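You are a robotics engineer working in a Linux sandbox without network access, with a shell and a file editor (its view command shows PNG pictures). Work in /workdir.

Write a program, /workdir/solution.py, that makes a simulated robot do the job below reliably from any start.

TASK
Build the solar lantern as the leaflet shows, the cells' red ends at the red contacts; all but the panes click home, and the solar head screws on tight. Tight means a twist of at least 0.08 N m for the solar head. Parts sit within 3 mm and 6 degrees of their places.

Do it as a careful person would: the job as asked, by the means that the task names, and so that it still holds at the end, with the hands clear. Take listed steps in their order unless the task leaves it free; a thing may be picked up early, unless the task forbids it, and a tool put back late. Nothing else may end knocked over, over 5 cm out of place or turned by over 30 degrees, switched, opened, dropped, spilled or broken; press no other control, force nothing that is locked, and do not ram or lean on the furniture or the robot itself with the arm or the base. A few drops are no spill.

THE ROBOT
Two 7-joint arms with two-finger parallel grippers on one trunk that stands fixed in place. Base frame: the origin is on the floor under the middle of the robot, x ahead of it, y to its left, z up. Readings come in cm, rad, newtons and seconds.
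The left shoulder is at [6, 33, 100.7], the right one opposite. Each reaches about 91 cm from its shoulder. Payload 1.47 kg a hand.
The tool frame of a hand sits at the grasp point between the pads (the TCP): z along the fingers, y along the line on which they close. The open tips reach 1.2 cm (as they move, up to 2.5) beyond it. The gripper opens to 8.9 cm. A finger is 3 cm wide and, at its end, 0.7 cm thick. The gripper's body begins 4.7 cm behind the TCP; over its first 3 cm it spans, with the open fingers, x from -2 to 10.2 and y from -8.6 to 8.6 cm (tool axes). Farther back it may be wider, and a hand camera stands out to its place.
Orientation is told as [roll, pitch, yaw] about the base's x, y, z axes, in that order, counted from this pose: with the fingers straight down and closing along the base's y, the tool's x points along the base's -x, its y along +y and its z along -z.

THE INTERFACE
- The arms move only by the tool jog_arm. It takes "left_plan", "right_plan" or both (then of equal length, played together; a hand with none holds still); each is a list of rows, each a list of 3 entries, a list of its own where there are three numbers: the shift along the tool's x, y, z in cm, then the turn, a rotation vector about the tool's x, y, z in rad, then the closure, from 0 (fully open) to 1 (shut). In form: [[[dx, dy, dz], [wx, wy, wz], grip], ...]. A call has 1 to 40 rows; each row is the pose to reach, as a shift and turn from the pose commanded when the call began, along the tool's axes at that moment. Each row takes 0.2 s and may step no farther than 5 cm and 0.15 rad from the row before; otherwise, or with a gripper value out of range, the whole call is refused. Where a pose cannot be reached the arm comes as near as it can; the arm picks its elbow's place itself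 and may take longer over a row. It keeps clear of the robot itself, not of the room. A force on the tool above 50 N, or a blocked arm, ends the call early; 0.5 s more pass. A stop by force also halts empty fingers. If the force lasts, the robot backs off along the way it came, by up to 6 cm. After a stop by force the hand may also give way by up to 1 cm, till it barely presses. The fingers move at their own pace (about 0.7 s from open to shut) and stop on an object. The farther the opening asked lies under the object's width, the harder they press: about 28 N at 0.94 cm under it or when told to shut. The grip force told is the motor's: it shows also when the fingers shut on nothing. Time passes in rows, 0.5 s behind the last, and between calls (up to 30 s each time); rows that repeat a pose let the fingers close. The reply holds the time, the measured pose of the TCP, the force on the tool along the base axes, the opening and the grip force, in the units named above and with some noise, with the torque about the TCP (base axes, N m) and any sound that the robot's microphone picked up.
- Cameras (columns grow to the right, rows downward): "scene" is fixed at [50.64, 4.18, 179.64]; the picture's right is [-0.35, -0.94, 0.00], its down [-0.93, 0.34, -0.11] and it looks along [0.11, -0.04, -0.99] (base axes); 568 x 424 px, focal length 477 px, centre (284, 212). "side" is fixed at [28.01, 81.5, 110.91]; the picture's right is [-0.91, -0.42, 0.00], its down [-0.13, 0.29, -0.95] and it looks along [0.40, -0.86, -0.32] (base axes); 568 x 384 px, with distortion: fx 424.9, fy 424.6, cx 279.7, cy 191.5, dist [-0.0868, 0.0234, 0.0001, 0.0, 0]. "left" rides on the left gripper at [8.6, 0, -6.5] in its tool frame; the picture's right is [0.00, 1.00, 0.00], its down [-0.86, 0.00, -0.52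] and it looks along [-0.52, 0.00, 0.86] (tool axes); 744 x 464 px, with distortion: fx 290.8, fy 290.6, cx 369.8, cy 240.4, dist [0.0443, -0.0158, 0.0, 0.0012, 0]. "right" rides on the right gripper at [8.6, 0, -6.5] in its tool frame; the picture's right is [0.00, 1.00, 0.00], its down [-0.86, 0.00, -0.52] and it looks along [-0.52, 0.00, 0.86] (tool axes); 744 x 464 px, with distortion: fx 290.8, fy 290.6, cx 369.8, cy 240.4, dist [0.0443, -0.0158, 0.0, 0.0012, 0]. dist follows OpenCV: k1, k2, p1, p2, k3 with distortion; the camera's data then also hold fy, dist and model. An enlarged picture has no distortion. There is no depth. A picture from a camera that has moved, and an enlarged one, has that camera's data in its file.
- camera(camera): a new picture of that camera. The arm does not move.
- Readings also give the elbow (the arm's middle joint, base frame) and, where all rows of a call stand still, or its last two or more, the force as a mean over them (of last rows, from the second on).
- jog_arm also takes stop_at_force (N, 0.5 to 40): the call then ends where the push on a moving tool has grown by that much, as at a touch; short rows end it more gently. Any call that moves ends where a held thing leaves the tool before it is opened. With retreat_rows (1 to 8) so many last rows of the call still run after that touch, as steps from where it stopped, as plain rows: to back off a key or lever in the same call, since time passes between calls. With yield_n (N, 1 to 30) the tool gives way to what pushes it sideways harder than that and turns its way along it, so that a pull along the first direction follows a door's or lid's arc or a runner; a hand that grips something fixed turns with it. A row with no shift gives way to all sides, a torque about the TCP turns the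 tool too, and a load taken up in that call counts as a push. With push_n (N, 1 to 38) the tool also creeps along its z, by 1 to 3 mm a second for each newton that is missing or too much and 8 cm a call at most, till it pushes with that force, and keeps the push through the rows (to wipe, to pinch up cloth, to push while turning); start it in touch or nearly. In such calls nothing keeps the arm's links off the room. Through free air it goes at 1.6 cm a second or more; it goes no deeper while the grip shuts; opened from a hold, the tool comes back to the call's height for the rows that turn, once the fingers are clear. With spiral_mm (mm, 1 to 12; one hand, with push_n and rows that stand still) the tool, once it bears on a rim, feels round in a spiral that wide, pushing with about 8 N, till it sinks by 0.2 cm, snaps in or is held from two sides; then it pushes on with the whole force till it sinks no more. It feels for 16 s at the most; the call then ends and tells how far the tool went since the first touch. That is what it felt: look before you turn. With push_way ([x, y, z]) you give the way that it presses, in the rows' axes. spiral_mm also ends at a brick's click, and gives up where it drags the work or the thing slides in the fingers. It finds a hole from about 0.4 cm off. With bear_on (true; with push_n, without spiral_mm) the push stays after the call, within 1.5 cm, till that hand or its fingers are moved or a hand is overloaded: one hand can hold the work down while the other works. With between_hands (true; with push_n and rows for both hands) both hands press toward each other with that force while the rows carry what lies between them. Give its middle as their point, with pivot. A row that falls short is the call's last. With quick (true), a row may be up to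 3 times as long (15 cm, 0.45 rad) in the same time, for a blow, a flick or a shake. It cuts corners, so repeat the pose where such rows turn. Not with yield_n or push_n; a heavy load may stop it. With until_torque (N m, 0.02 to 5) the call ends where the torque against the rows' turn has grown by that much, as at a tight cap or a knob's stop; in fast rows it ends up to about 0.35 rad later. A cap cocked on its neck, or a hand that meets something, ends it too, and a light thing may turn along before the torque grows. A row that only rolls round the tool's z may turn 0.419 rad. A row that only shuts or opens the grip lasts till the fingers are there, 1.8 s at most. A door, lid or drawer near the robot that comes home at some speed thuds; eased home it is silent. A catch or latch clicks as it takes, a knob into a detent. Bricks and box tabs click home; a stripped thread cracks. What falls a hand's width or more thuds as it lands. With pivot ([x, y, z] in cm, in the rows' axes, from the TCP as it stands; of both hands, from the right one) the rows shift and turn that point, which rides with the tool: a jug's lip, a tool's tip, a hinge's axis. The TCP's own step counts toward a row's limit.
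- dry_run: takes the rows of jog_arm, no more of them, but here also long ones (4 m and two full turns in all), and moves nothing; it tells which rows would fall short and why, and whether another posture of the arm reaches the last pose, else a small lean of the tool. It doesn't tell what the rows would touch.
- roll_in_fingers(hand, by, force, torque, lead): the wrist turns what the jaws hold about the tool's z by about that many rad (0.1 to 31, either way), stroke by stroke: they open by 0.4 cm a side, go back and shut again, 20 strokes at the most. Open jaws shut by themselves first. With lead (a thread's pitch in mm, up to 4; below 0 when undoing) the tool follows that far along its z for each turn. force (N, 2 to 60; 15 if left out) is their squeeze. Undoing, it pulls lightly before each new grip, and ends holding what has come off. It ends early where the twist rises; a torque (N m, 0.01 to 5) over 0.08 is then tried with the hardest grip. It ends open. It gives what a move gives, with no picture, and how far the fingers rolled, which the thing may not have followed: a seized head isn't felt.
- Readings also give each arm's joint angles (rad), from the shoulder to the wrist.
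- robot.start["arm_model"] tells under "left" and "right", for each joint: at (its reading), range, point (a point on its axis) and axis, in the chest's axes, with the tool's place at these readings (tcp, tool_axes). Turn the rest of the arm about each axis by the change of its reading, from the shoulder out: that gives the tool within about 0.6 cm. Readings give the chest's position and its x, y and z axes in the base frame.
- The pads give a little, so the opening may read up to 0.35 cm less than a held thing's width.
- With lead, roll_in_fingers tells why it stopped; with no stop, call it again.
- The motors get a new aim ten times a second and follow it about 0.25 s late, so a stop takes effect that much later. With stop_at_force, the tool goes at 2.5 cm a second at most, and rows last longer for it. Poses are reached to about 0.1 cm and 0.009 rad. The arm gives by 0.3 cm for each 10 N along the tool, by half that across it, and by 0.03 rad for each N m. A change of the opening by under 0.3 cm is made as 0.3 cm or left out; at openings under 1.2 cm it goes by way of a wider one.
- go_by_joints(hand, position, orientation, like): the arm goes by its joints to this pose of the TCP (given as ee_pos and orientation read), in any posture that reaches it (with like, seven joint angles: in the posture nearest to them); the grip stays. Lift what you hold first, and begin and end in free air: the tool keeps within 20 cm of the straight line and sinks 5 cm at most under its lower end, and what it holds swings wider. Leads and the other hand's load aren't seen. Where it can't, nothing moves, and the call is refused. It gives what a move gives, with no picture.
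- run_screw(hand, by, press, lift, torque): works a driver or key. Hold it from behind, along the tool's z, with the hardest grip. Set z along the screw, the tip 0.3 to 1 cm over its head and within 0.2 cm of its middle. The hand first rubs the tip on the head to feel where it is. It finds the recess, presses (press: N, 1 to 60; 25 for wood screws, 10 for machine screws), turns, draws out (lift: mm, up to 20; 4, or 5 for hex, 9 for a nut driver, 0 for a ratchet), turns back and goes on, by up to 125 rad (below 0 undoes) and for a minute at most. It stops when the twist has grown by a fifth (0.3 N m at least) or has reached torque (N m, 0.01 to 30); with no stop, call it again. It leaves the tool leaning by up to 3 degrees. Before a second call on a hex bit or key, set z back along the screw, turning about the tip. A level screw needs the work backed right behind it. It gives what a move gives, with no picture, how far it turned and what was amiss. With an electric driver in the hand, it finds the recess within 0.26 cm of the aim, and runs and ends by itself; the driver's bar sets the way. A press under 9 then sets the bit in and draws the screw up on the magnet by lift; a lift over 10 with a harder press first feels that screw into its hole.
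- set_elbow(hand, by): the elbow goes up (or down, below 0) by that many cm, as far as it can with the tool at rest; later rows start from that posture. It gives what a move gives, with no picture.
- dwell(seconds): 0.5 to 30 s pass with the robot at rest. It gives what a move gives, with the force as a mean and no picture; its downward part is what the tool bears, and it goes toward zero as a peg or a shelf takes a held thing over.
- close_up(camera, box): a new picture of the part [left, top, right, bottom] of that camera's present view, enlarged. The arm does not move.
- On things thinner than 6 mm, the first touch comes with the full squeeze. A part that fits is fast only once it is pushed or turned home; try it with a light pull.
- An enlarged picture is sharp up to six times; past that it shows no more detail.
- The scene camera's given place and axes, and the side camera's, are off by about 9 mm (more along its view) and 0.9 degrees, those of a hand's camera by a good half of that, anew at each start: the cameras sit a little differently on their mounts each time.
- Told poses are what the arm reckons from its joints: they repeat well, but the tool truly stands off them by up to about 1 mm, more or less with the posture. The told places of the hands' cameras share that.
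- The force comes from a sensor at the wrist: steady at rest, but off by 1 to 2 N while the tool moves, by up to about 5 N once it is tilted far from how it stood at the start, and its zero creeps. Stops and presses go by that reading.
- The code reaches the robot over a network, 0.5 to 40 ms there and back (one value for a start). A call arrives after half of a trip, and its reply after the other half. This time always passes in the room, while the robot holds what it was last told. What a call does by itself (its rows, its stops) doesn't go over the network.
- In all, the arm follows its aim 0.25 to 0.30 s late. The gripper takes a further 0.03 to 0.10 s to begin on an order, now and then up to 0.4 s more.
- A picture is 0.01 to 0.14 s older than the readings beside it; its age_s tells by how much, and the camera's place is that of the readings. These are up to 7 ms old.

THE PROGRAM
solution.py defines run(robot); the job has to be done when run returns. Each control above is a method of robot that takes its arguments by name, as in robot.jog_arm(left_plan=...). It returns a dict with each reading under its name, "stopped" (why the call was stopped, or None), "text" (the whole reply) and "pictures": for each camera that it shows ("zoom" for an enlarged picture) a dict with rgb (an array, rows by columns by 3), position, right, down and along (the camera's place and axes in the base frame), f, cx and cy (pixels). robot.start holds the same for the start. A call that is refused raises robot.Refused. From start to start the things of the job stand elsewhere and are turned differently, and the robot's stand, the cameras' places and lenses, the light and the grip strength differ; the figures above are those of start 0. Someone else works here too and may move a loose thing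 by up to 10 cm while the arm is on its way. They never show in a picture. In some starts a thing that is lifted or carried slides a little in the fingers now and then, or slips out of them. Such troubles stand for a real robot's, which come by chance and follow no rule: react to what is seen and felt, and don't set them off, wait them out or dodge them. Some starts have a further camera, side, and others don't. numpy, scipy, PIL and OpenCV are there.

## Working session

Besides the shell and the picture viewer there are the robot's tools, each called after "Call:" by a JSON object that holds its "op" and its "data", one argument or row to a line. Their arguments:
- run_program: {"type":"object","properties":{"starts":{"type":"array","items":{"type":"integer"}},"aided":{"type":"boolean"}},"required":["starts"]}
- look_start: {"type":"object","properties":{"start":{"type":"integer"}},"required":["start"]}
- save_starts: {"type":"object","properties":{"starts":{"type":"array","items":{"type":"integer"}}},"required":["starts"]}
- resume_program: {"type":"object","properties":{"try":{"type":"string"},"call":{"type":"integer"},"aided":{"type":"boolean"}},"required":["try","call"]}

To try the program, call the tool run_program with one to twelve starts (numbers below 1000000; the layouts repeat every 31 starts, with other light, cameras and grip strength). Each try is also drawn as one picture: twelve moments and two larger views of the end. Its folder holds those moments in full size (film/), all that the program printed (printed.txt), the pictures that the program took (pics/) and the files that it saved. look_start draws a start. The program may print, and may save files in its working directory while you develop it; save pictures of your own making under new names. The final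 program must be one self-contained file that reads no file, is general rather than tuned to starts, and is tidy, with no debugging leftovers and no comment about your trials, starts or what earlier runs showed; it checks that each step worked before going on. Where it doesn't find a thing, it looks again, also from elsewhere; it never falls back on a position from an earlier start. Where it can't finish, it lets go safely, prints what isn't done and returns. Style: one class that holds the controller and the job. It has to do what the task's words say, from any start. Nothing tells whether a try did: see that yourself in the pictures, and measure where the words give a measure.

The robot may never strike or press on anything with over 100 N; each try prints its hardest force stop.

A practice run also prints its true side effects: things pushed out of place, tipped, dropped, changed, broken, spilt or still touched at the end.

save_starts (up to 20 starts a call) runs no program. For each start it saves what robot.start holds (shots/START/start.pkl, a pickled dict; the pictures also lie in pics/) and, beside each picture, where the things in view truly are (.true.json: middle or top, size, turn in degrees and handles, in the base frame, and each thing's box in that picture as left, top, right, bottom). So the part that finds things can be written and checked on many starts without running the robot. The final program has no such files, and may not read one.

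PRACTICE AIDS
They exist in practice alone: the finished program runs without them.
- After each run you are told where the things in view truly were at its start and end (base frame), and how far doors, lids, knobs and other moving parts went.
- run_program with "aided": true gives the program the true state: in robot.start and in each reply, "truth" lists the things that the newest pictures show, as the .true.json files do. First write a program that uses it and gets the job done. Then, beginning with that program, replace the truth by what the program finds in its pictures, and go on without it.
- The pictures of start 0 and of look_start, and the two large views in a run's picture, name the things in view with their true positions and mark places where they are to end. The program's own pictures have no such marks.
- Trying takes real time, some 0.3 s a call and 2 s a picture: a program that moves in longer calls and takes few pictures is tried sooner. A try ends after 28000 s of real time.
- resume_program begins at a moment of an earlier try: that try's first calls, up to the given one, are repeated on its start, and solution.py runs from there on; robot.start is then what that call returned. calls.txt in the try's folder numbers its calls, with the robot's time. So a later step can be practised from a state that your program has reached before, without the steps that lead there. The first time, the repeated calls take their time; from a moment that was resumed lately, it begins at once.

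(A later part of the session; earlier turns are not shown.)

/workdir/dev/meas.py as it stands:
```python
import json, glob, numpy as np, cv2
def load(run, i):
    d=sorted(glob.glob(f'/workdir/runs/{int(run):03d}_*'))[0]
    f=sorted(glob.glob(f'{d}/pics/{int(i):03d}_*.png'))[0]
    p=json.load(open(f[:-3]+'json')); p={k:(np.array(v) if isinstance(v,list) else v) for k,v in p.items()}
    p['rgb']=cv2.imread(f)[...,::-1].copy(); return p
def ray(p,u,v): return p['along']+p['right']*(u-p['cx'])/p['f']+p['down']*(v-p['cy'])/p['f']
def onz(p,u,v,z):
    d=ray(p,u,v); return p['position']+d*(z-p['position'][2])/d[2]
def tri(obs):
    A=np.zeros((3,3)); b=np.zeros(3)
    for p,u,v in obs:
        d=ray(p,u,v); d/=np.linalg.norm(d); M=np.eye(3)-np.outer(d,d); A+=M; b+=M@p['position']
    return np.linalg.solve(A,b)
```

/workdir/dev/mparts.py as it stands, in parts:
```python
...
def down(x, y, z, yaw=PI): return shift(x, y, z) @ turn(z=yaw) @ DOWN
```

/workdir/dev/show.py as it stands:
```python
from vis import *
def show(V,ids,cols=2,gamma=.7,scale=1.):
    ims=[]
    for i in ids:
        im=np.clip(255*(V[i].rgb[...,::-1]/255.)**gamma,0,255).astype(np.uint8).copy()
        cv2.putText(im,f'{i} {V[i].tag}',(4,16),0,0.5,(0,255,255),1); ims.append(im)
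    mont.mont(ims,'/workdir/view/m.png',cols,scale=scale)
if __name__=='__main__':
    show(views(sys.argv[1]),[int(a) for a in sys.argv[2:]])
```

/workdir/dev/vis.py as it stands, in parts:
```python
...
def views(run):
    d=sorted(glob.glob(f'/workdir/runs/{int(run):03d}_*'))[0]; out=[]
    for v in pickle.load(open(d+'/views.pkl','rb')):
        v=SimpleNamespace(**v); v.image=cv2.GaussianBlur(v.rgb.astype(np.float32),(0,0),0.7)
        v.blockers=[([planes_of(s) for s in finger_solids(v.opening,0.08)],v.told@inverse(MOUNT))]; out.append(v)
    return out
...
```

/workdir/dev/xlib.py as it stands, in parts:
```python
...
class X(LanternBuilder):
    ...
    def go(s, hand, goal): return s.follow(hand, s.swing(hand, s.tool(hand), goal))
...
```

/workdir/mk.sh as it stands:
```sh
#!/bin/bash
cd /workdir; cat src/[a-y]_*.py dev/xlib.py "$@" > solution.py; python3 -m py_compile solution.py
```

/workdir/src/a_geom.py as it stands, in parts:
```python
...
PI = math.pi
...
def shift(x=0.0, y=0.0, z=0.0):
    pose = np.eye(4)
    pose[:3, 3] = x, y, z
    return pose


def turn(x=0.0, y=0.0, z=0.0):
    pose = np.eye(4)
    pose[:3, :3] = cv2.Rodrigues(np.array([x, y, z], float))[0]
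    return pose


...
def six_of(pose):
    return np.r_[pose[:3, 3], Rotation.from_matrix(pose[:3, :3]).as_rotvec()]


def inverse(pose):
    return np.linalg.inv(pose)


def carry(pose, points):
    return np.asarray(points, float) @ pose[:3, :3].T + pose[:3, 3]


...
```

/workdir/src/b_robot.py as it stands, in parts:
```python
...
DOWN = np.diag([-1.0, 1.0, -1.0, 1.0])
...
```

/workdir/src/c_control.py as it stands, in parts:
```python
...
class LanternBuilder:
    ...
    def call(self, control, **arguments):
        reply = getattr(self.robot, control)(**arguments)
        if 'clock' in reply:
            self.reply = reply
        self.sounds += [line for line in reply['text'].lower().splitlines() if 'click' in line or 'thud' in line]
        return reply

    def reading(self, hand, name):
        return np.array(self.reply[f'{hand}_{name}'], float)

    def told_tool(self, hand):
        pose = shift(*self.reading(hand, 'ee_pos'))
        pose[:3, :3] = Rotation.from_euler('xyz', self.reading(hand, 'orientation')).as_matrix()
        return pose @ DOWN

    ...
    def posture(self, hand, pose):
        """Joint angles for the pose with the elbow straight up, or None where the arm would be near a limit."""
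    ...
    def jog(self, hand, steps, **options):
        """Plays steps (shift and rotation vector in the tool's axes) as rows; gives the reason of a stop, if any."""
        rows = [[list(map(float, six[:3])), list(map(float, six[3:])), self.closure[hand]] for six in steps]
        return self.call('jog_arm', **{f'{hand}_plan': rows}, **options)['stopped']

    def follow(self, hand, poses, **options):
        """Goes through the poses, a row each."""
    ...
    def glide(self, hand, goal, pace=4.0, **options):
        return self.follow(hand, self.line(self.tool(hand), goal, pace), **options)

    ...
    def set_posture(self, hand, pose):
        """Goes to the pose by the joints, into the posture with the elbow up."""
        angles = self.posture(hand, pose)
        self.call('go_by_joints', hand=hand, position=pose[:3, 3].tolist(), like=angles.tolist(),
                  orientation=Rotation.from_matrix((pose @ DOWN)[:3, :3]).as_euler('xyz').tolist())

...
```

```bash
cd /workdir; cat runs/008_start12/printed.txt | sed -e "s/'hardest press of base, trunk or arm so far: [0-9]* N',\? \?//; s/'stops so far: [0-9]*',\? \?//; s/the commanded pose now lies on the row's line, as far along as the tool got/~/" | grep -v '  \[\]$' | cut -c1-260 | head -230
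```

```text
left [ 0.04  -0.005  0.613  0.003 -0.     0.007] 0.8937888198757764
left [-0.107 -0.059  0.619 -0.002 -0.006  0.007] 0.9479623824451411
left [-0.05   0.053  0.566 -0.     0.005  0.006] 0.9165097300690521
skip left 3.141592653589793 -0.5 [65.788 -9.3   92.049]
left [-0.145  0.033  0.6   -0.009 -0.007  0.008] 0.9194499017681729
left [ 0.036  0.182  0.568 -0.003  0.004  0.006] 0.8821339950372209
right [-0.148  0.088 -0.412  0.007 -0.001  0.006] 0.9063275434243176
right [ 0.143  0.195 -0.451 -0.004 -0.01   0.005] 0.939146800501882
right [-0.058 -0.07  -0.464  0.002  0.009  0.005] 0.9083490269930948
skip right 3.141592653589793 -0.5 [65.788 -9.3   92.049]
right [ 0.116  0.147 -0.433 -0.009 -0.013  0.007] 0.9174852652259332
skip right 4.141592653589793 -0.3 [58.404  0.362 95.901]
calib [-0.069 -0.338  0.459 -0.002 -0.     0.008 -0.033 -0.036 -0.502 -0.007  0.004  0.008 -0.022  0.027  0.064 -0.004 -0.001  0.   ] [[-0.025 -0.032  0.019  0.002  0.001  0.   ]
 [-0.042 -0.055  0.019  0.004 -0.    -0.001]
 [-0.068 -0.002 -0.035  0.002  0.001 -0.001]
 [-0.032 -0.021  0.008 -0.005 -0.002  0.   ]
 [-0.041  0.001 -0.002 -0.003  0.     0.001]
 [ 0.055 -0.     0.019 -0.     0.001  0.001]
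 [ 0.054  0.052 -0.016  0.005  0.    -0.001]
 [ 0.077  0.018 -0.028  0.001  0.001 -0.   ]
 [ 0.022  0.039  0.017 -0.005 -0.003  0.   ]]
[[ 0.978  0.208 -0.    52.184]
 [-0.208  0.978  0.004 -9.269]
 [ 0.001 -0.004  1.    74.064]
 [ 0.     0.     0.     1.   ]]
   settle [-0.021  0.024 -0.026  0.002 -0.    -0.001]
cell in hand [ 0.017 -0.065 -0.07   0.001 -0.026  0.   ] 0.95 base [-0.073 -0.082 -0.064  0.006  0.004 -0.003] 0.58
   settle [ 0.016 -0.034 -0.026  0.002 -0.002 -0.002]
cell in hand [ 0.01   0.001  0.012  0.    -0.004  0.   ] 0.95 base [-0.088 -0.004  0.059  0.    -0.005  0.003] 0.88
   settle [-0.021  0.086 -0.043  0.004  0.008 -0.005]
goal [52.466 -7.727 78.617]
89 jog_ l [52.58 -7.8  79.04] F [0.1, -0.3, 0.1] M [0.04, -0.09, -0.01] w 1.4 28.0 {'stop_at_force': 4} ["stopped in row 12 (left hand): the force on the tool changed by as much as was asked; ~"]
   left [-0.078 -0.021 -0.32   0.007 -0.003  0.005]
91 jog_ l [52.54 -7.78 78.56] F [-5.0, 4.5, 15.2] M [0.07, -0.21, 0.05] w 1.4 27.6 {'push_n': 15, 'push_way': [-0.025903433864899985, 0.004728591966151538, 0.999653266153832]} ['heard: snap']
   left [-0.049 -0.011  0.161  0.008 -0.011  0.003]
92 dwel r [ 44.92 -28.01 108.01] F [0.4, 0.4, 0.0] M [-0.05, 0.07, 0.0] w 8.89 0.0 {'seconds': 0.5} 
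94 jog_ l [52.51 -7.8  78.57] F [-0.9, -0.7, 0.2] M [0.01, -0.04, 0.0] w 1.76 0.1  
cell after [ 0.007  0.041  0.027 -0.009  0.     0.   ] 0.54 [([52.5, -7.6, 76.3], -12.0, 0, [75.6, 77.0]), ([39.3, 14.3, 75.2], -101.0, 0, [74.5, 75.9])]
   settle [-0.026  0.003  0.016  0.001 -0.001  0.001]
cell in hand [ 0.032 -0.068 -0.125 -0.001 -0.03   0.   ] 0.91 base [-0.079 -0.016  0.041  0.001  0.001  0.003] 0.46
   settle [-0.051 -0.035 -0.006  0.002 -0.003  0.   ]
cell in hand [ 0.007  0.003  0.004  0.002 -0.005  0.   ] 0.91 base [-0.082 -0.031  0.024  0.     0.001  0.002] 0.47
   settle [0.043 0.01  0.026 0.003 0.003 0.008]
goal [ 51.872 -10.87   78.62 ]
134 jog_ l [ 51.96 -10.92  79.37] F [0.0, 0.5, 0.7] M [-0.03, 0.0, 0.0] w 1.4 28.0 {'stop_at_force': 4} ["stopped in row 11 (left hand): the force on the tool changed by as much as was asked; ~"]
   left [-0.025  0.033 -0.655 -0.003 -0.001  0.001]
137 jog_ l [ 52.01 -10.97  79.33] F [-4.5, 5.5, 14.1] M [-0.19, 0.07, -0.06] w 1.4 28.1 {'push_n': 15, 'push_way': [-0.03089131416168227, -0.004962292426627844, 0.999510431342883]} 
   left [-0.085 -0.006 -0.617  0.012 -0.001  0.002]
138 dwel r [ 44.92 -28.01 108.01] F [0.2, 0.5, 0.3] M [-0.08, 0.03, 0.01] w 8.89 0.0 {'seconds': 0.5} 
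140 jog_ l [ 52.01 -10.97  79.34] F [-0.3, -0.1, 0.3] M [0.0, -0.05, 0.0] w 1.8 0.1  
cell after [-0.004 -0.052 -0.007  0.002 -0.004  0.   ] 0.26 [([52.5, -7.6, 76.3], -12.0, 0, [75.6, 77.0]), ([51.9, -10.7, 76.9], -12.0, 1, [76.2, 77.7])]
   settle [-0.006  0.028  0.008  0.002 -0.002 -0.003]
cover in hand [ 0.14   0.05   0.212 -0.01   0.007  0.003] 0.97 base [ 0.074 -0.014 -0.041 -0.004 -0.003  0.003] 0.22
   settle [ 0.071  0.059 -0.018 -0.001 -0.004 -0.002]
cover in hand [ 0.003  0.001  0.006 -0.    -0.    -0.   ] 0.95 base [ 0.062 -0.025 -0.029 -0.004 -0.002  0.003] 0.23
   settle [ 0.028  0.042  0.009  0.003  0.003 -0.002]
goal [51.818 -9.373 80.069]
173 jog_ l [51.93 -9.47 80.52] F [-0.1, -0.3, 0.7] M [-0.02, -0.09, 0.0] w 2.2 28.2 {'stop_at_force': 4} ["stopped in row 9 (left hand): the force on the tool changed by as much as was asked; ~"]
   left [ 0.066 -0.004 -0.368 -0.006  0.005  0.001]
175 jog_ l [52.07 -9.68 80.32] F [-5.0, 5.7, 20.1] M [-0.26, 0.23, -0.12] w 2.23 27.4 {'push_n': 20, 'push_way': [-0.014059306240859652, 0.006587562057407673, 0.9998794627024628]} 
   left [ 0.245  0.174 -0.169 -0.012  0.011 -0.004]
176 dwel r [ 44.91 -28.01 108.01] F [0.1, 0.2, 0.1] M [-0.01, 0.01, -0.01] w 8.89 0.0 {'seconds': 0.5} 
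177 jog_ l [52.1  -9.73 80.3 ] F [-0.1, 0.3, 0.8] M [-0.04, -0.03, 0.0] w 4.0 0.1  
cover after [ 0.018 -0.053  0.082 -0.026  0.024 -0.007] 0.46 [([52.0, -9.9, 78.4], -12.0, 3, [77.3, 79.5])]
candle right [[ 0.445 -0.777 -0.445 56.087]
 [-0.55  -0.629  0.55   4.922]
 [-0.707  0.    -0.707 76.266]
 [ 0.     0.     0.     1.   ]] [[ 0.69  -0.208  0.693 51.436]
 [-0.148 -0.978 -0.146 -9.216]
 [ 0.709 -0.002 -0.706 81.804]
 [ 0.     0.     0.     1.   ]]
   settle [-0.022  0.02  -0.085 -0.001 -0.001  0.   ]
candle in hand [-0.113 -0.138  0.025  0.038 -0.031 -0.   ] 0.23 base [ 0.213 -0.074  0.026 -0.001  0.005  0.002] 0.36
   settle [-0.038  0.006 -0.01   0.001 -0.005  0.002]
candle in hand [-0.146 -0.169  0.023  0.032 -0.028 -0.   ] 0.23 base [ 0.223 -0.067  0.039 -0.001 -0.001  0.001] 0.29
   settle [-0.007  0.069 -0.024  0.005  0.002  0.001]
goal [51.436 -9.216 81.804]
213 jog_ r [51.43 -9.21 83.69] F [-0.3, 0.1, 0.2] M [-0.02, -0.04, -0.01] w 3.38 27.7 {'stop_at_force': 4} ["stopped in row 5 (right hand): the force on the tool changed by as much as was asked; ~"]
   left [ 1.42  -0.099 -1.348 -0.005 -0.002 -0.001]
216 jog_ r [51.5  -9.15 83.6 ] F [-3.6, -1.8, 19.6] M [-0.42, 0.04, -0.09] w 3.38 27.8 {'push_n': 20, 'push_way': [-0.7069369623779107, -0.002243143370046308, 0.7072730021227401]} 
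   left [ 1.396 -0.172 -1.244  0.001  0.009  0.001]
216 dwel r [51.51 -9.15 83.6 ] F [-3.3, -2.0, 19.4] M [-0.39, 0.04, -0.06] w 3.38 27.7 {'seconds': 0.5} 
218 jog_ r [51.58 -9.16 83.62] F [-0.1, 0.0, 0.0] M [-0.02, 0.0, -0.02] w 4.97 0.0  
candle after [ 0.004 -0.011 -0.     0.003  0.001 -0.   ] 0.05 [([58.0, -10.0, 79.3], -79.0, 94, [76.6, 81.9])]
224 jog_ r [ 46.6  -21.75 102.93] F [0.1, 0.0, -0.1] M [-0.01, 0.01, 0.01] w 4.97 0.1  ['the right forearm leant on something, up to 60 N', 'stopped in row 13 (right hand): the arm was blocked (forearm on something outside); the commanded pose is now the measu
227 jog_ r [ 45.75 -21.71 102.9 ] F [-0.1, 0.2, 0.3] M [-0.01, 0.01, 0.01] w 2.95 0.0  ['the right forearm leant on something, up to 25 N', 'stopped in row 3 (right hand): the arm was blocked (forearm on something outside); the commanded pose is now the measur
228 jog_ r [ 45.25 -21.48 102.23] F [0.4, -0.3, 0.1] M [0.05, 0.06, 0.0] w 2.95 0.1  ['the right forearm leant on something, up to 47 N', 'stopped in row 2 (right hand): the arm was blocked (forearm on something outside); the commanded pose is now the measured
229 jog_ r [ 44.99 -21.33 101.65] F [0.4, 0.2, 0.1] M [-0.02, 0.06, -0.01] w 2.95 0.1  ['the right forearm leant on something, up to 51 N', 'stopped in row 3 (right hand): the arm was blocked (forearm on something outside); the commanded pose is now the measur
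230 jog_ r [ 44.07 -21.44 100.27] F [-0.1, -0.1, 0.4] M [0.03, 0.0, 0.01] w 2.95 0.1  ['the right forearm leant on something, up to 16 N', 'stopped in row 3 (right hand): the arm was blocked (forearm on something outside); the commanded pose is now the measure
232 jog_ r [ 43.41 -21.04  99.35] F [0.1, 0.0, 0.1] M [0.0, 0.02, 0.01] w 2.95 0.0  ['the right forearm leant on something, up to 47 N', 'stopped in row 3 (right hand): the arm was blocked (forearm on something outside); the commanded pose is now the measured 
233 jog_ r [ 42.19 -21.17  97.69] F [0.2, -0.2, 0.4] M [0.04, 0.03, 0.01] w 2.95 0.1  ['the right forearm leant on something, up to 19 N', 'stopped in row 4 (right hand): the arm was blocked (forearm on something outside); the commanded pose is now the measure
   settle [-6.974  0.119  7.456  0.216 -0.114 -0.105]
235 jog_ r [ 41.47 -20.99  96.11] F [0.1, 0.4, -0.1] M [-0.06, 0.01, -0.01] w 2.95 0.1  ['the right forearm leant on something, up to 52 N', 'stopped in row 4 (right hand): the arm was blocked (forearm on something outside); the commanded pose is now the measu
239 jog_ r [ 39.67 -21.05  93.8 ] F [0.1, 0.1, 0.3] M [-0.01, 0.02, 0.0] w 0.0 22.8  ['the right forearm leant on something, up to 50 N', 'stopped in row 5 (right hand): the arm was blocked (forearm on something outside); the commanded pose is now the measured
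241 jog_ r [ 38.48 -21.    95.6 ] F [0.3, -0.1, 0.3] M [0.02, 0.04, 0.0] w 0.0 22.7  ['the right forearm leant on something, up to 58 N', 'stopped in row 3 (right hand): the arm was blocked; the commanded pose is now the measured one']
post in hand [ 0.133  0.005 -0.007  0.    -0.014 -0.001] 0.3 base [-0.027  0.013 -0.161  0.002  0.001 -0.005] 0.16
   settle [-0.034 -0.004  0.044 -0.002  0.001 -0.   ]
post in hand [ 0.167  0.     0.003  0.    -0.015 -0.001] 0.3 base [-0.018 -0.017 -0.195  0.002  0.001 -0.005] 0.16
   settle [ 0.051 -0.02  -0.01   0.006 -0.002  0.004]
goal [57.43  -5.803 88.18 ]
255 jog_ r [57.38 -5.78 87.58] F [0.2, 0.4, 0.4] M [-0.05, 0.02, 0.0] w 0.0 22.8 {'stop_at_force': 4} []
   left [-0.026 -0.096  0.52   0.003 -0.001 -0.003]
258 jog_ r [57.35 -5.82 82.79] F [0.3, 0.2, 0.1] M [-0.03, 0.04, 0.01] w 0.0 22.4 {'push_n': 20, 'push_way': [-0.0012164881164310616, 0.005397641220075257, 0.9999846926958043]} []
   left [-0.057 -0.04   5.31   0.003 -0.001 -0.003]
258 dwel r [57.37 -5.82 82.82] F [0.1, -0.2, 0.1] M [0.04, 0.01, 0.01] w 0.0 22.5 {'seconds': 0.5} []
post after [-0.029  0.004 -0.011 -0.     0.009  0.001] 0.18 [([36.1, -22.2, 80.6], -90.0, 0, [74.6, 86.7]), ([36.2, -27.0, 80.6], -90.0, 0, [74.6, 86.7]), ([36.2, -31.8, 80.6], -90.0, 0, [74.6, 86.7]), ([36.2, -36.6, 80.6], -90.0, 0, [74.6, 86.7])]
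267 jog_ r [ 38.71 -24.34 101.77] F [0.2, 0.1, 0.2] M [-0.01, 0.04, 0.0] w 2.99 0.0  ['the right forearm leant on something, up to 30 N', 'stopped in row 9 (right hand): the arm was blocked; the commanded pose is now the measured one']
   settle [-0.044  0.006  0.01   0.002 -0.004 -0.006]
280 jog_ r [ 36.18 -27.04  98.1 ] F [0.4, 0.1, -0.2] M [-0.02, 0.05, 0.0] w 1.58 27.8  ['the right forearm leant on something, up to 64 N', 'stopped in row 5 (right hand): the arm was blocked (forearm on something outside); the commanded pose is now the measur
post in hand [-0.105  0.04  -0.013 -0.001  0.003  0.001] 0.9 base [ 0.2   -0.12  -0.022 -0.003 -0.002  0.006] 0.38
   settle [-0.01  -0.016  0.04   0.001 -0.001 -0.007]
post in hand [ 0.012  0.033  0.02   0.    -0.001 -0.   ] 0.87 base [ 0.229 -0.109 -0.038 -0.003 -0.002  0.006] 0.38
   settle [ 0.008  0.063  0.     0.002  0.007 -0.007]
goal [48.334 -3.943 88.154]
293 jog_ r [48.3  -3.99 89.61] F [0.2, 0.0, 0.7] M [0.0, 0.01, 0.0] w 1.58 27.6 {'stop_at_force': 4} ["stopped in row 7 (right hand): the force on the tool changed by as much as was asked; ~"]
   left [ 0.029 -0.06  -1.53  -0.002 -0.007  0.007]
295 jog_ r [48.52 -3.8  89.56] F [-2.5, -0.9, 19.2] M [-0.21, 0.28, -0.01] w 1.58 27.9 {'push_n': 20, 'push_way': [0.003839796184146016, -0.0013690715820646644, 0.999991690769612]} []
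   left [ 0.204 -0.292 -1.479  0.003  0.008 -0.004]
296 dwel r [48.52 -3.8  89.56] F [-2.4, -0.9, 18.9] M [-0.2, 0.25, -0.02] w 1.58 27.8 {'seconds': 0.5} []
post after [ 0.182  0.048 -0.073 -0.004 -0.003  0.001] 0.31 [([36.2, -22.2, 80.6], -90.0, 0, [74.6, 86.7]), ([48.6, -3.7, 82.2], -102.0, 0, [76.1, 88.2]), ([36.2, -31.8, 80.6], -90.0, 0, [74.6, 86.7]), ([36.2, -36.6, 80.6], -90.0, 0, [74.6, 86.7])]
   settle [-0.027 -0.009  0.013  0.002 -0.003 -0.001]
post in hand [-0.107  0.028  0.033 -0.001  0.003  0.001] 0.88 base [ 0.002  0.015 -0.082 -0.     0.001 -0.004] 0.12
   settle [ 0.006  0.026  0.043 -0.002 -0.    -0.001]
post in hand [ 0.007  0.025  0.024 -0.    -0.    -0.001] 0.89 base [ 0.214  0.012 -0.09  -0.001 -0.001  0.001] 0.35
   settle [-0.038 -0.006  0.04   0.     0.002  0.002]
goal [ 46.44  -12.94   88.083]
328 jog_ r [ 46.41 -13.02  89.55] F [0.0, -0.1, 0.7] M [0.04, -0.02, 0.0] w 1.58 27.9 {'stop_at_force': 4} ["stopped in row 7 (right hand): the force on the tool changed by as much as was asked; ~"]
   left [ 0.027 -0.02  -1.56  -0.    -0.002 -0.002]
331 jog_ r [ 46.7  -12.86  89.51] F [-2.3, -1.5, 19.3] M [-0.26, 0.23, -0.01] w 1.58 27.9 {'push_n': 20, 'push_way': [-0.001164795708591054, -0.0006919434246296447, 0.9999990822322061]} []
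   left [ 0.277 -0.237 -1.519  0.001  0.005  0.   ]
332 dwel r [ 46.7  -12.85  89.51] F [-2.5, -1.4, 19.4] M [-0.25, 0.18, -0.01] w 1.58 28.2 {'seconds': 0.5} []
post after [ 0.061 -0.013  0.018  0.    -0.004 -0.   ] 0.11 [([36.2, -22.2, 80.6], -90.0, 0, [74.6, 86.7]), ([48.7, -3.5, 82.2], -102.0, 2, [76.1, 88.3]), ([47.6, -8.8, 81.7], -102.0, 45, [76.9, 86.5]), ([36.2, -36.6, 80.6], -90.0, 0, [74.6, 86.7])]
   settle [ 0.038  0.013 -0.001  0.002 -0.006  0.006]
post in hand [-0.102  0.076  0.045  0.001  0.003 -0.001] 0.88 base [ 0.079  0.    -0.073 -0.001 -0.001  0.001] 0.19
   settle [ 0.03   0.055  0.056  0.007 -0.001 -0.003]
post in hand [ 0.009  0.07   0.028  0.003 -0.001 -0.001] 0.89 base [ 0.071 -0.002 -0.047  0.    -0.001 -0.002] 0.18
   settle [-0.015  0.022  0.037 -0.002 -0.003  0.002]
goal [ 55.405 -14.848  88.086]
364 jog_ r [ 55.4  -14.95  89.56] F [-0.3, 0.0, 0.4] M [0.0, -0.04, -0.01] w 1.58 28.1 {'stop_at_force': 4} ["stopped in row 7 (right hand): the force on the tool changed by as much as was asked; ~"]
   left [ 0.038  0.003 -1.597  0.002  0.003 -0.002]
366 jog_ r [ 55.76 -14.85  89.53] F [-2.2, -1.3, 19.5] M [-0.2, 0.19, -0.01] w 1.58 28.4 {'push_n': 20, 'push_way': [-0.0011010379823624171, 0.002286747023742484, 0.9999967792465189]} []
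   left [ 0.369 -0.169 -1.568  0.004  0.015 -0.001]
367 dwel r [ 55.76 -14.84  89.53] F [-2.0, -1.1, 19.6] M [-0.22, 0.19, -0.01] w 1.58 28.5 {'seconds': 0.5} []
post after [-0.055 -0.008  0.012  0.     0.009  0.001] 0.15 [([36.2, -22.2, 80.6], -90.0, 0, [74.6, 86.7]), ([48.7, -3.5, 82.2], -102.0, 2, [76.1, 88.3]), ([47.6, -8.8, 81.7], -102.0, 45, [76.9, 86.5]), ([63.8, -16.1, 74.8], -101.0, 90, [74.0, 75.6])]
   settle [-0.008  0.001  0.03   0.     0.002 -0.003]
pane in hand [ 0.159  0.082 -0.057 -0.004  0.005 -0.015] 0.86 base [ 0.198 -0.102  0.003 -0.    -0.004  0.004] 0.4
   settle [-0.011 -0.017 -0.045 -0.005  0.003  0.005]
pane in hand [ 0.021  0.003  0.001 -0.    -0.    -0.001] 0.88 base [ 0.203 -0.075 -0.018 -0.    -0.004  0.002] 0.4
   settle [-0.01   0.014 -0.012  0.002  0.002  0.003]
goal [52.688 -4.928 87.424]
398 jog_ r [52.68 -5.03 95.16] F [-0.2, -0.4, 1.1] M [0.02, -0.01, 0.01] w 0.29 24.7 {'stop_at_force': 4} ["stopped in row 17 (right hand): the force on the tool changed by as much as was asked; ~"]
   left [ 0.124 -0.059 -7.807 -0.002 -0.002 -0.003]
399 dwel r [52.68 -5.02 95.15] F [-0.3, -0.3, 1.6] M [-0.05, 0.09, 0.02] w 0.29 25.2 {'seconds': 0.5} []
pane after [ 0.059 -0.124 -0.02  -0.007  0.001 -0.02 ] 0.41 [([64.7, -13.9, 75.4], 178.0, 103, [73.9, 76.8]), ([50.6, -28.5, 79.6], 10.0, 2, [74.5, 84.7]), ([51.4, -32.9, 79.6], 10.0, 2, [74.5, 84.7]), ([52.2, -37.2, 79.6], 10.0, 2, [74.5, 84.7])]
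   settle [-0.061  0.005 -0.018 -0.009  0.003 -0.   ]
pane in hand [ 0.173  0.056 -0.067 -0.005  0.005 -0.008] 0.79 base [ 0.221 -0.048 -0.018  0.001  0.003  0.002] 0.33
   settle [-0.038 -0.034 -0.01   0.001 -0.     0.002]
pane in hand [ 0.018  0.014 -0.009 -0.    -0.002 -0.003] 0.86 base [ 0.19  -0.02  -0.005  0.001  0.003  0.003] 0.33
   settle [ 0.032  0.018  0.021  0.    -0.001 -0.   ]
goal [47.549 -8.628 87.425]
431 jog_ r [47.59 -8.72 95.61] F [-0.2, -0.7, 1.5] M [0.04, -0.04, -0.01] w 0.29 24.7 {'stop_at_force': 4} ["stopped in row 16 (right hand): the force on the tool changed by as much as was asked; ~"]
   left [ 0.056  0.02  -8.241 -0.002  0.006 -0.   ]
432 dwel r [47.49 -8.7  95.65] F [0.1, -0.6, 1.2] M [0.05, 0.0, -0.01] w 0.29 24.5 {'seconds': 0.5} []
pane after [-0.075  0.113 -0.002 -0.001 -0.004 -0.015] 0.36 [([64.7, -13.9, 75.4], 178.0, 103, [73.9, 76.8]), ([47.7, -22.0, 76.5], -42.0, 90, [76.4, 76.7]), ([51.4, -33.0, 79.6], 10.0, 3, [74.5, 84.7]), ([52.2, -37.3, 79.6], 10.0, 3, [74.5, 84.7]), ([51.0, -3
   settle [ 0.006  0.01  -0.028  0.001 -0.002 -0.002]
pane in hand [ 0.141  0.066 -0.074 -0.006  0.005 -0.014] 0.84 base [ 0.203 -0.052  0.015 -0.006 -0.004  0.006] 0.5
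   settle [-0.071  0.07   0.06   0.001 -0.002 -0.002]
pane in hand [ 0.012  0.008 -0.015  0.001 -0.001 -0.   ] 0.78 base [ 0.01  -0.005 -0.013 -0.005 -0.003  0.001] 0.47
   settle [-0.037 -0.062  0.065  0.004  0.002  0.005]
goal [ 50.98  -13.937  87.479]
470 jog_ r [ 50.96 -14.02  88.95] F [-0.2, -0.3, -0.1] M [0.05, -0.03, 0.0] w 0.29 25.0 {'stop_at_force': 4} []
472 jog_ r [ 50.96 -14.04  87.22] F [1.4, -0.7, 0.4] M [0.01, -0.19, 0.0] w 0.29 24.7 {'stop_at_force': 4} ["stopped in row 9 (right hand): the force on the tool changed by as much as was asked; ~"]
   left [ 0.031 -0.009  0.195 -0.004  0.001  0.002]
473 dwel r [ 50.96 -14.03  87.22] F [1.9, -0.7, 0.5] M [-0.03, -0.18, 0.01] w 0.29 24.6 {'seconds': 0.5} []
pane after [ 0.016  0.031  0.009 -0.001  0.002  0.023] 0.18 [([64.7, -13.9, 75.4], 178.0, 103, [73.9, 76.8]), ([47.7, -22.1, 76.5], -42.0, 90, [76.4, 76.7]), ([51.5, -17.7, 77.6], 21.0, 84, [76.7, 78.5]), ([52.2, -37.3, 79.6], 10.0, 3, [74.5, 84.7]), ([51.0, -
   settle [ 0.055 -0.069 -0.045 -0.005 -0.004 -0.005]
pane in hand [ 0.049  0.062 -0.066 -0.005  0.006 -0.009] 0.77 base [ 0.013 -0.001 -0.052  0.002 -0.001 -0.002] 0.46
   settle [ 0.016  0.014 -0.065  0.005 -0.005 -0.009]
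pane in hand [-0.015  0.002 -0.032  0.     0.001 -0.001] 0.79 base [ 0.013  0.057 -0.079  0.002 -0.001 -0.003] 0.44
   settle [ 0.013  0.045  0.043  0.006  0.005 -0.005]
goal [ 56.711 -10.398  87.502]
510 jog_ r [ 56.7  -10.52  90.68] F [-0.1, -0.5, 0.9] M [0.06, -0.01, -0.01] w 0.29 24.8 {'stop_at_force': 4} ["stopped in row 35 (right hand): the force on the tool changed by as much as was asked; ~"]
   left [-0.013  0.065 -3.262 -0.002  0.003 -0.004]
511 dwel r [ 56.7  -10.51  90.68] F [-0.5, -0.2, 0.9] M [0.02, -0.06, -0.01] w 0.29 24.9 {'seconds': 0.5} []
512 jog_ r [ 56.7  -10.52  90.68] F [0.0, -0.5, 0.2] M [0.09, 0.0, 0.0] w 1.48 0.1  ['heard: thud', ]
pane after [-0.01   0.022 -0.008 -0.002 -0.    -0.   ] 0.04 [([64.8, -13.9, 75.4], 178.0, 103, [73.9, 76.8]), ([47.7, -22.1, 76.5], -42.0, 90, [76.4, 76.7]), ([51.8, -18.7, 77.7], 30.0, 77, [76.1, 79.2]), ([60.6, -23.1, 75.5], 169.0, 90, [74.0, 77.0]), ([51.0,
   settle [ 0.035 -0.005  0.012  0.002  0.003  0.003]
roof in hand [-0.058  0.047  0.118 -0.004 -0.     0.004] 0.82 base [-0.084  0.144 -0.046 -0.001 -0.001 -0.002] 0.59
   settle [ 0.061  0.017 -0.032 -0.001  0.001 -0.003]
roof in hand [-0.    -0.001  0.002 -0.001 -0.     0.   ] 0.85 base [ 0.007  0.163 -0.054 -0.    -0.002  0.001] 0.66
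   settle [-0.035 -0.026 -0.005  0.001  0.002 -0.002]
goal [51.942 -9.014 93.853]
547 jog_ l [52.01 -9.07 94.04] F [0.1, 0.0, 0.6] M [-0.03, 0.01, -0.01] w 4.0 28.0 {'stop_at_force': 4} ["stopped in row 11 (left hand): the force on the tool changed by as much as was asked; ~"]
   left [ 0.02  -0.001 -0.096  0.006 -0.004  0.003]
549 jog_ l [52.26 -9.16 93.89] F [-3.1, 5.1, 23.5] M [0.19, 0.06, -0.01] w 4.0 28.0 {'push_n': 25, 'push_way': [-0.009800770197638004, 0.0015469909503149058, 0.999950774649699]} ['heard: snap, snap', ]
   left [0.281 0.035 0.058 0.001 0.016 0.001]
550 dwel r [ 44.85 -27.98 108.05] F [-0.3, 0.2, 0.1] M [-0.01, -0.04, -0.02] w 1.48 0.0 {'seconds': 0.5} []
roof after [ 0.038  0.012 -0.061  0.004 -0.001  0.   ] 0.47 [([52.2, -9.1, 90.1], -102.0, 0, [87.1, 93.1])]
   settle [ 0.055  0.033  0.032 -0.    -0.     0.   ]
   settle [ 0.012  0.006  0.019 -0.002 -0.006  0.   ]
579 jog_ l [52.13 -9.13 95.18] F [1.2, -2.5, 0.5] M [0.07, -0.11, -0.03] w 5.33 27.9 {'stop_at_force': 4} ["stopped in row 9 (left hand): the force on the tool changed by as much as was asked; ~"]
619 roll l [52.17 -9.02 94.73] F [-0.1, 0.0, 0.3] M [0.01, -0.02, -0.01] w 6.62 0.0 {'by': 20, 'lead': 3, 'torque': 0.2, 'force': 30} ['fingers rolled: 9.25', 'strokes: 5', 'stopped: the twist at the wrist rose to the torque asked for']
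```

View /workdir/runs/008_start12/film.png

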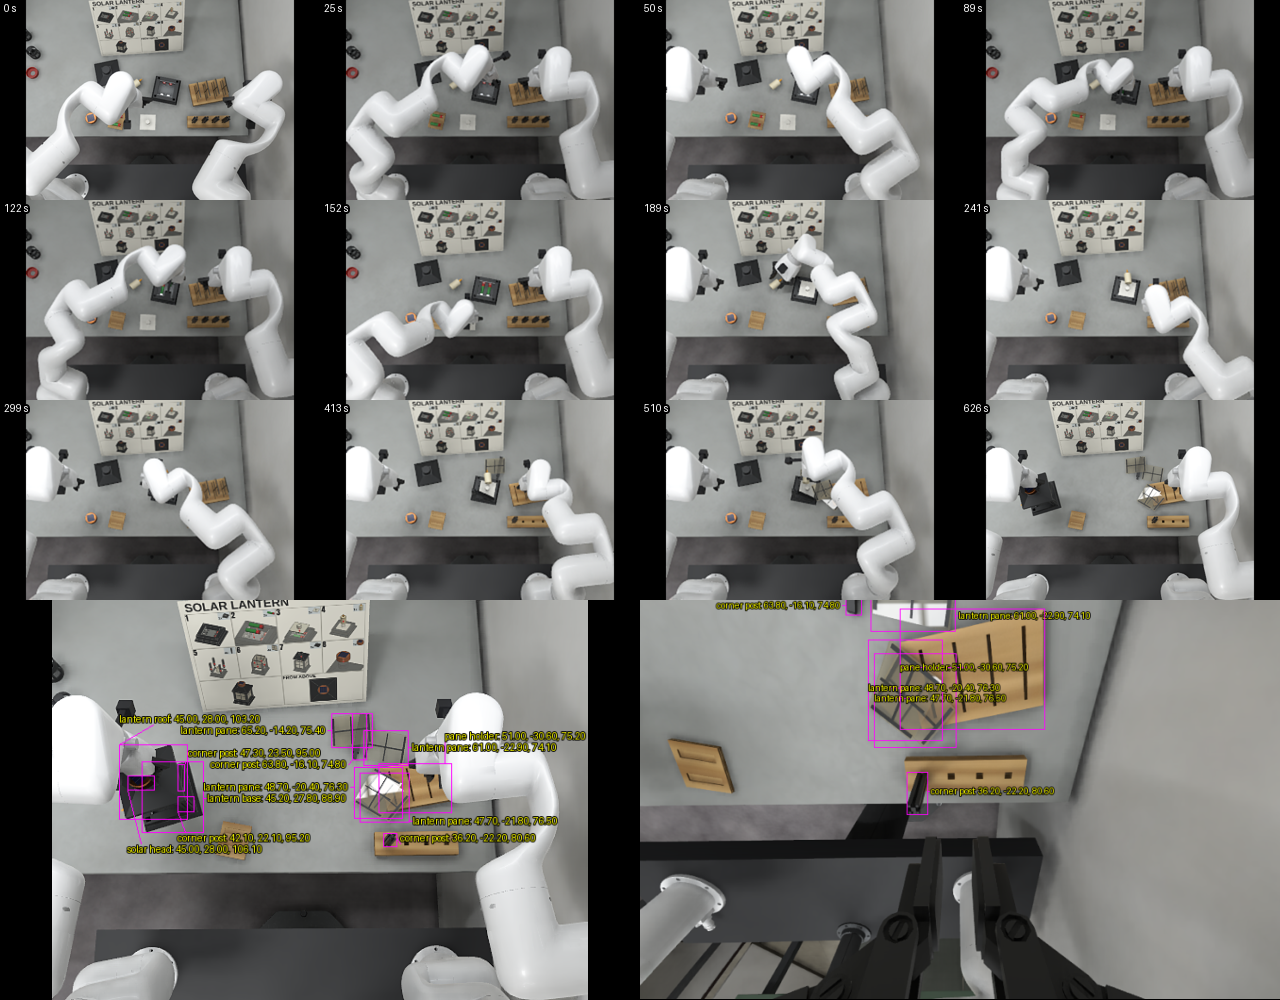

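```bash
cd /workdir/dev; python3 -c "
from vis import *
for i,v in enumerate(views(8)): print(i,v.tag,end='; ')"; python3 show.py 8 10 13 16 19 25 34 46 48; grep -n "^21[6-9]\|^22[0-9]" ../runs/008_start12/calls.txt | head; head -c 600 ../runs/008_start12/calls.txt
```

```text
0 cal; 1 cal; 2 cal; 3 cal; 4 cal; 5 cal; 6 cal; 7 cal; 8 cal; 9 cell_hover; 10 cell_hover; 11 cell_after; 12 cell_hover; 13 cell_hover; 14 cell_after; 15 cover_hover; 16 cover_hover; 17 cover_after; 18 candle_hover; 19 candle_hover; 20 candle_after; 21 post_hover; 22 post_hover; 23 post_after; 24 post_hover; 25 post_hover; 26 post_after; 27 post_hover; 28 post_hover; 29 post_after; 30 post_hover; 31 post_hover; 32 post_after; 33 pane_hover; 34 pane_hover; 35 pane_after; 36 pane_hover; 37 pane_hover; 38 pane_after; 39 pane_hover; 40 pane_hover; 41 pane_after; 42 pane_hover; 43 pane_hover; 44 pane_after; 45 roof_hover; 46 roof_hover; 47 roof_after; 48 head_hover; 49 end; 216:216 322.5 s close_up
217:217 323.8 s jog_arm
218:218 324.7 s jog_arm
219:219 325.7 s jog_arm
220:220 326.6 s jog_arm
221:221 328.5 s jog_arm
222:222 330.6 s jog_arm
223:223 331.6 s dwell
224:224 333.2 s jog_arm
225:225 334.8 s jog_arm
1 3.7 s go_by_joints
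2 7.1 s go_by_joints
3 9.9 s jog_arm
4 9.9 s close_up
5 13.7 s jog_arm
6 13.7 s close_up
7 19.7 s jog_arm
8 19.7 s close_up
9 24.9 s jog_arm
10 24.9 s close_up
11 29.2 s jog_arm
12 29.2 s close_up
13 32.2 s jog_arm
14 34.4 s jog_arm
15 34.4 s close_up
16 38.4 s jog_arm
17 38.4 s close_up
18 44.2 s jog_arm
19 44.2 s close_up
20 49.6 s jog_arm
21 49.6 s close_up
22 53.0 s jog_arm
23 54.7 s jog_arm
24 58.4 s jog_arm
25 60.0 s jog_arm
26 60.9 s jog_arm
27 61.9 s jog_arm
28 62.8 s jog_arm
29 63.7 s jog_arm
30 65.1 s jog_arm
31 66.2 s jog_arm
32 67.6 s jog_arm
33 69.1 s jog_arm
```

View /workdir/view/m.png

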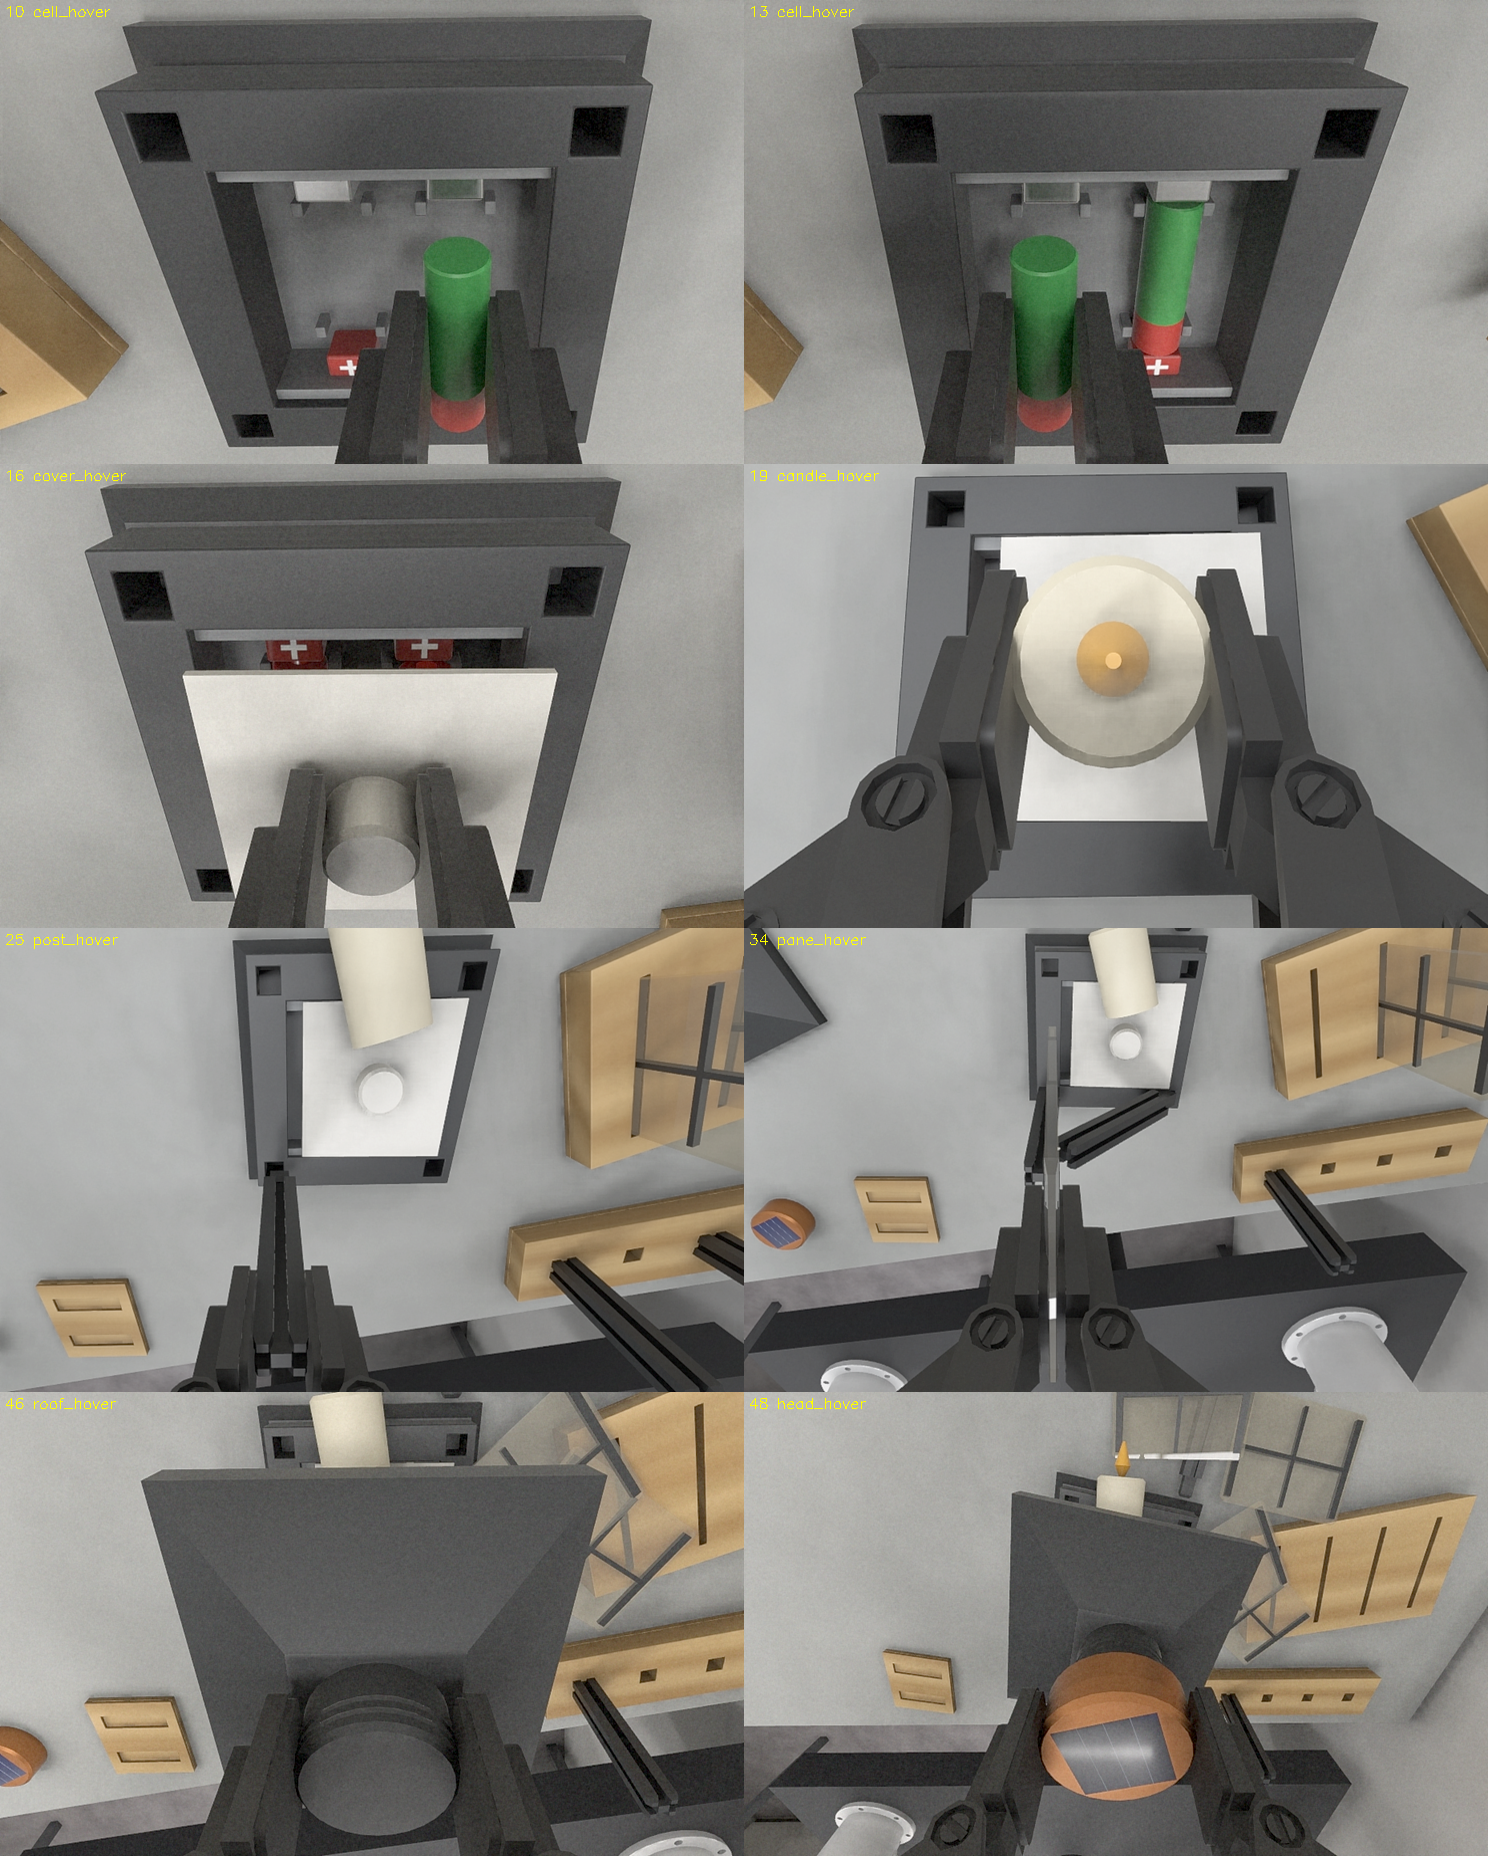

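```bash
cd /workdir; cat > dev/e7.py <<'E'

def run(robot):
    s = X(robot); s.verbose = False
    h = 'right'
    s.set_posture('left', down(45, 28, 108)); s.set_posture(h, down(45, -28, 108))
    def err(G, tag):
        e = six_of(inverse(G) @ s.told_tool(h)); tip = carry(inverse(G) @ s.told_tool(h), [0, 0, 12]) - [0, 0, 12]
        print(tag, f"{s.reply['clock']:.1f}", e, 'tip', tip[:2], s.reading(h, 'joint angles'), s.reading(h, 'elbow'))
    for G in (down(55, -5, 95), down(50, -12, 92, 2.0)):
        s.go(h, shift(z=10) @ G); s.glide(h, G); err(G, 'arrive')
        for k in range(3): s.jog(h, [np.zeros(6)]); err(G, 'zero')
        for k in range(2): s.call('dwell', seconds=1); err(G, 'dwell')
        for k in range(8): s.follow(h, [G]); err(G, 'fix1')
        for k in range(5): s.follow(h, [G] * 3); err(G, 'fix3')
        for k in range(8):
            G = shift(z=-0.4) @ G; s.follow(h, [G]); err(G, 'down')
        for k in range(8):
            G = shift(z=-0.4) @ G; s.follow(h, [G], stop_at_force=3); err(G, 'downF')
        for k in range(6):
            G = shift(z=-0.4) @ G; s.jog(h, [[0, 0, .4, 0, 0, 0]]); err(G, 'open')
    G = shift(55, 0, 95) @ turn(z=-0.8) @ turn(y=-0.78) @ turn(z=PI) @ DOWN
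    print(s.posture(h, G)); s.go(h, G); err(G, 'tilt')
    G = down(50, -20, 102); s.go(h, G); err(G, 'back'); print(s.posture(h, G))
    s.verbose = True
    s.call('set_elbow', hand=h, by=10); err(G, 'elbow')
    s.call('set_elbow', hand=h, by=10); err(G, 'elbow')
    s.set_posture(h, G); err(G, 'joints')
    print(s.call('dry_run', right_plan=[[[0, 0, 2], [0, 0, 0], 0.]])['text'])
    print(s.robot.start['arm_model'][h])
E
./mk.sh dev/e7.py
```

```text
(no output)
```

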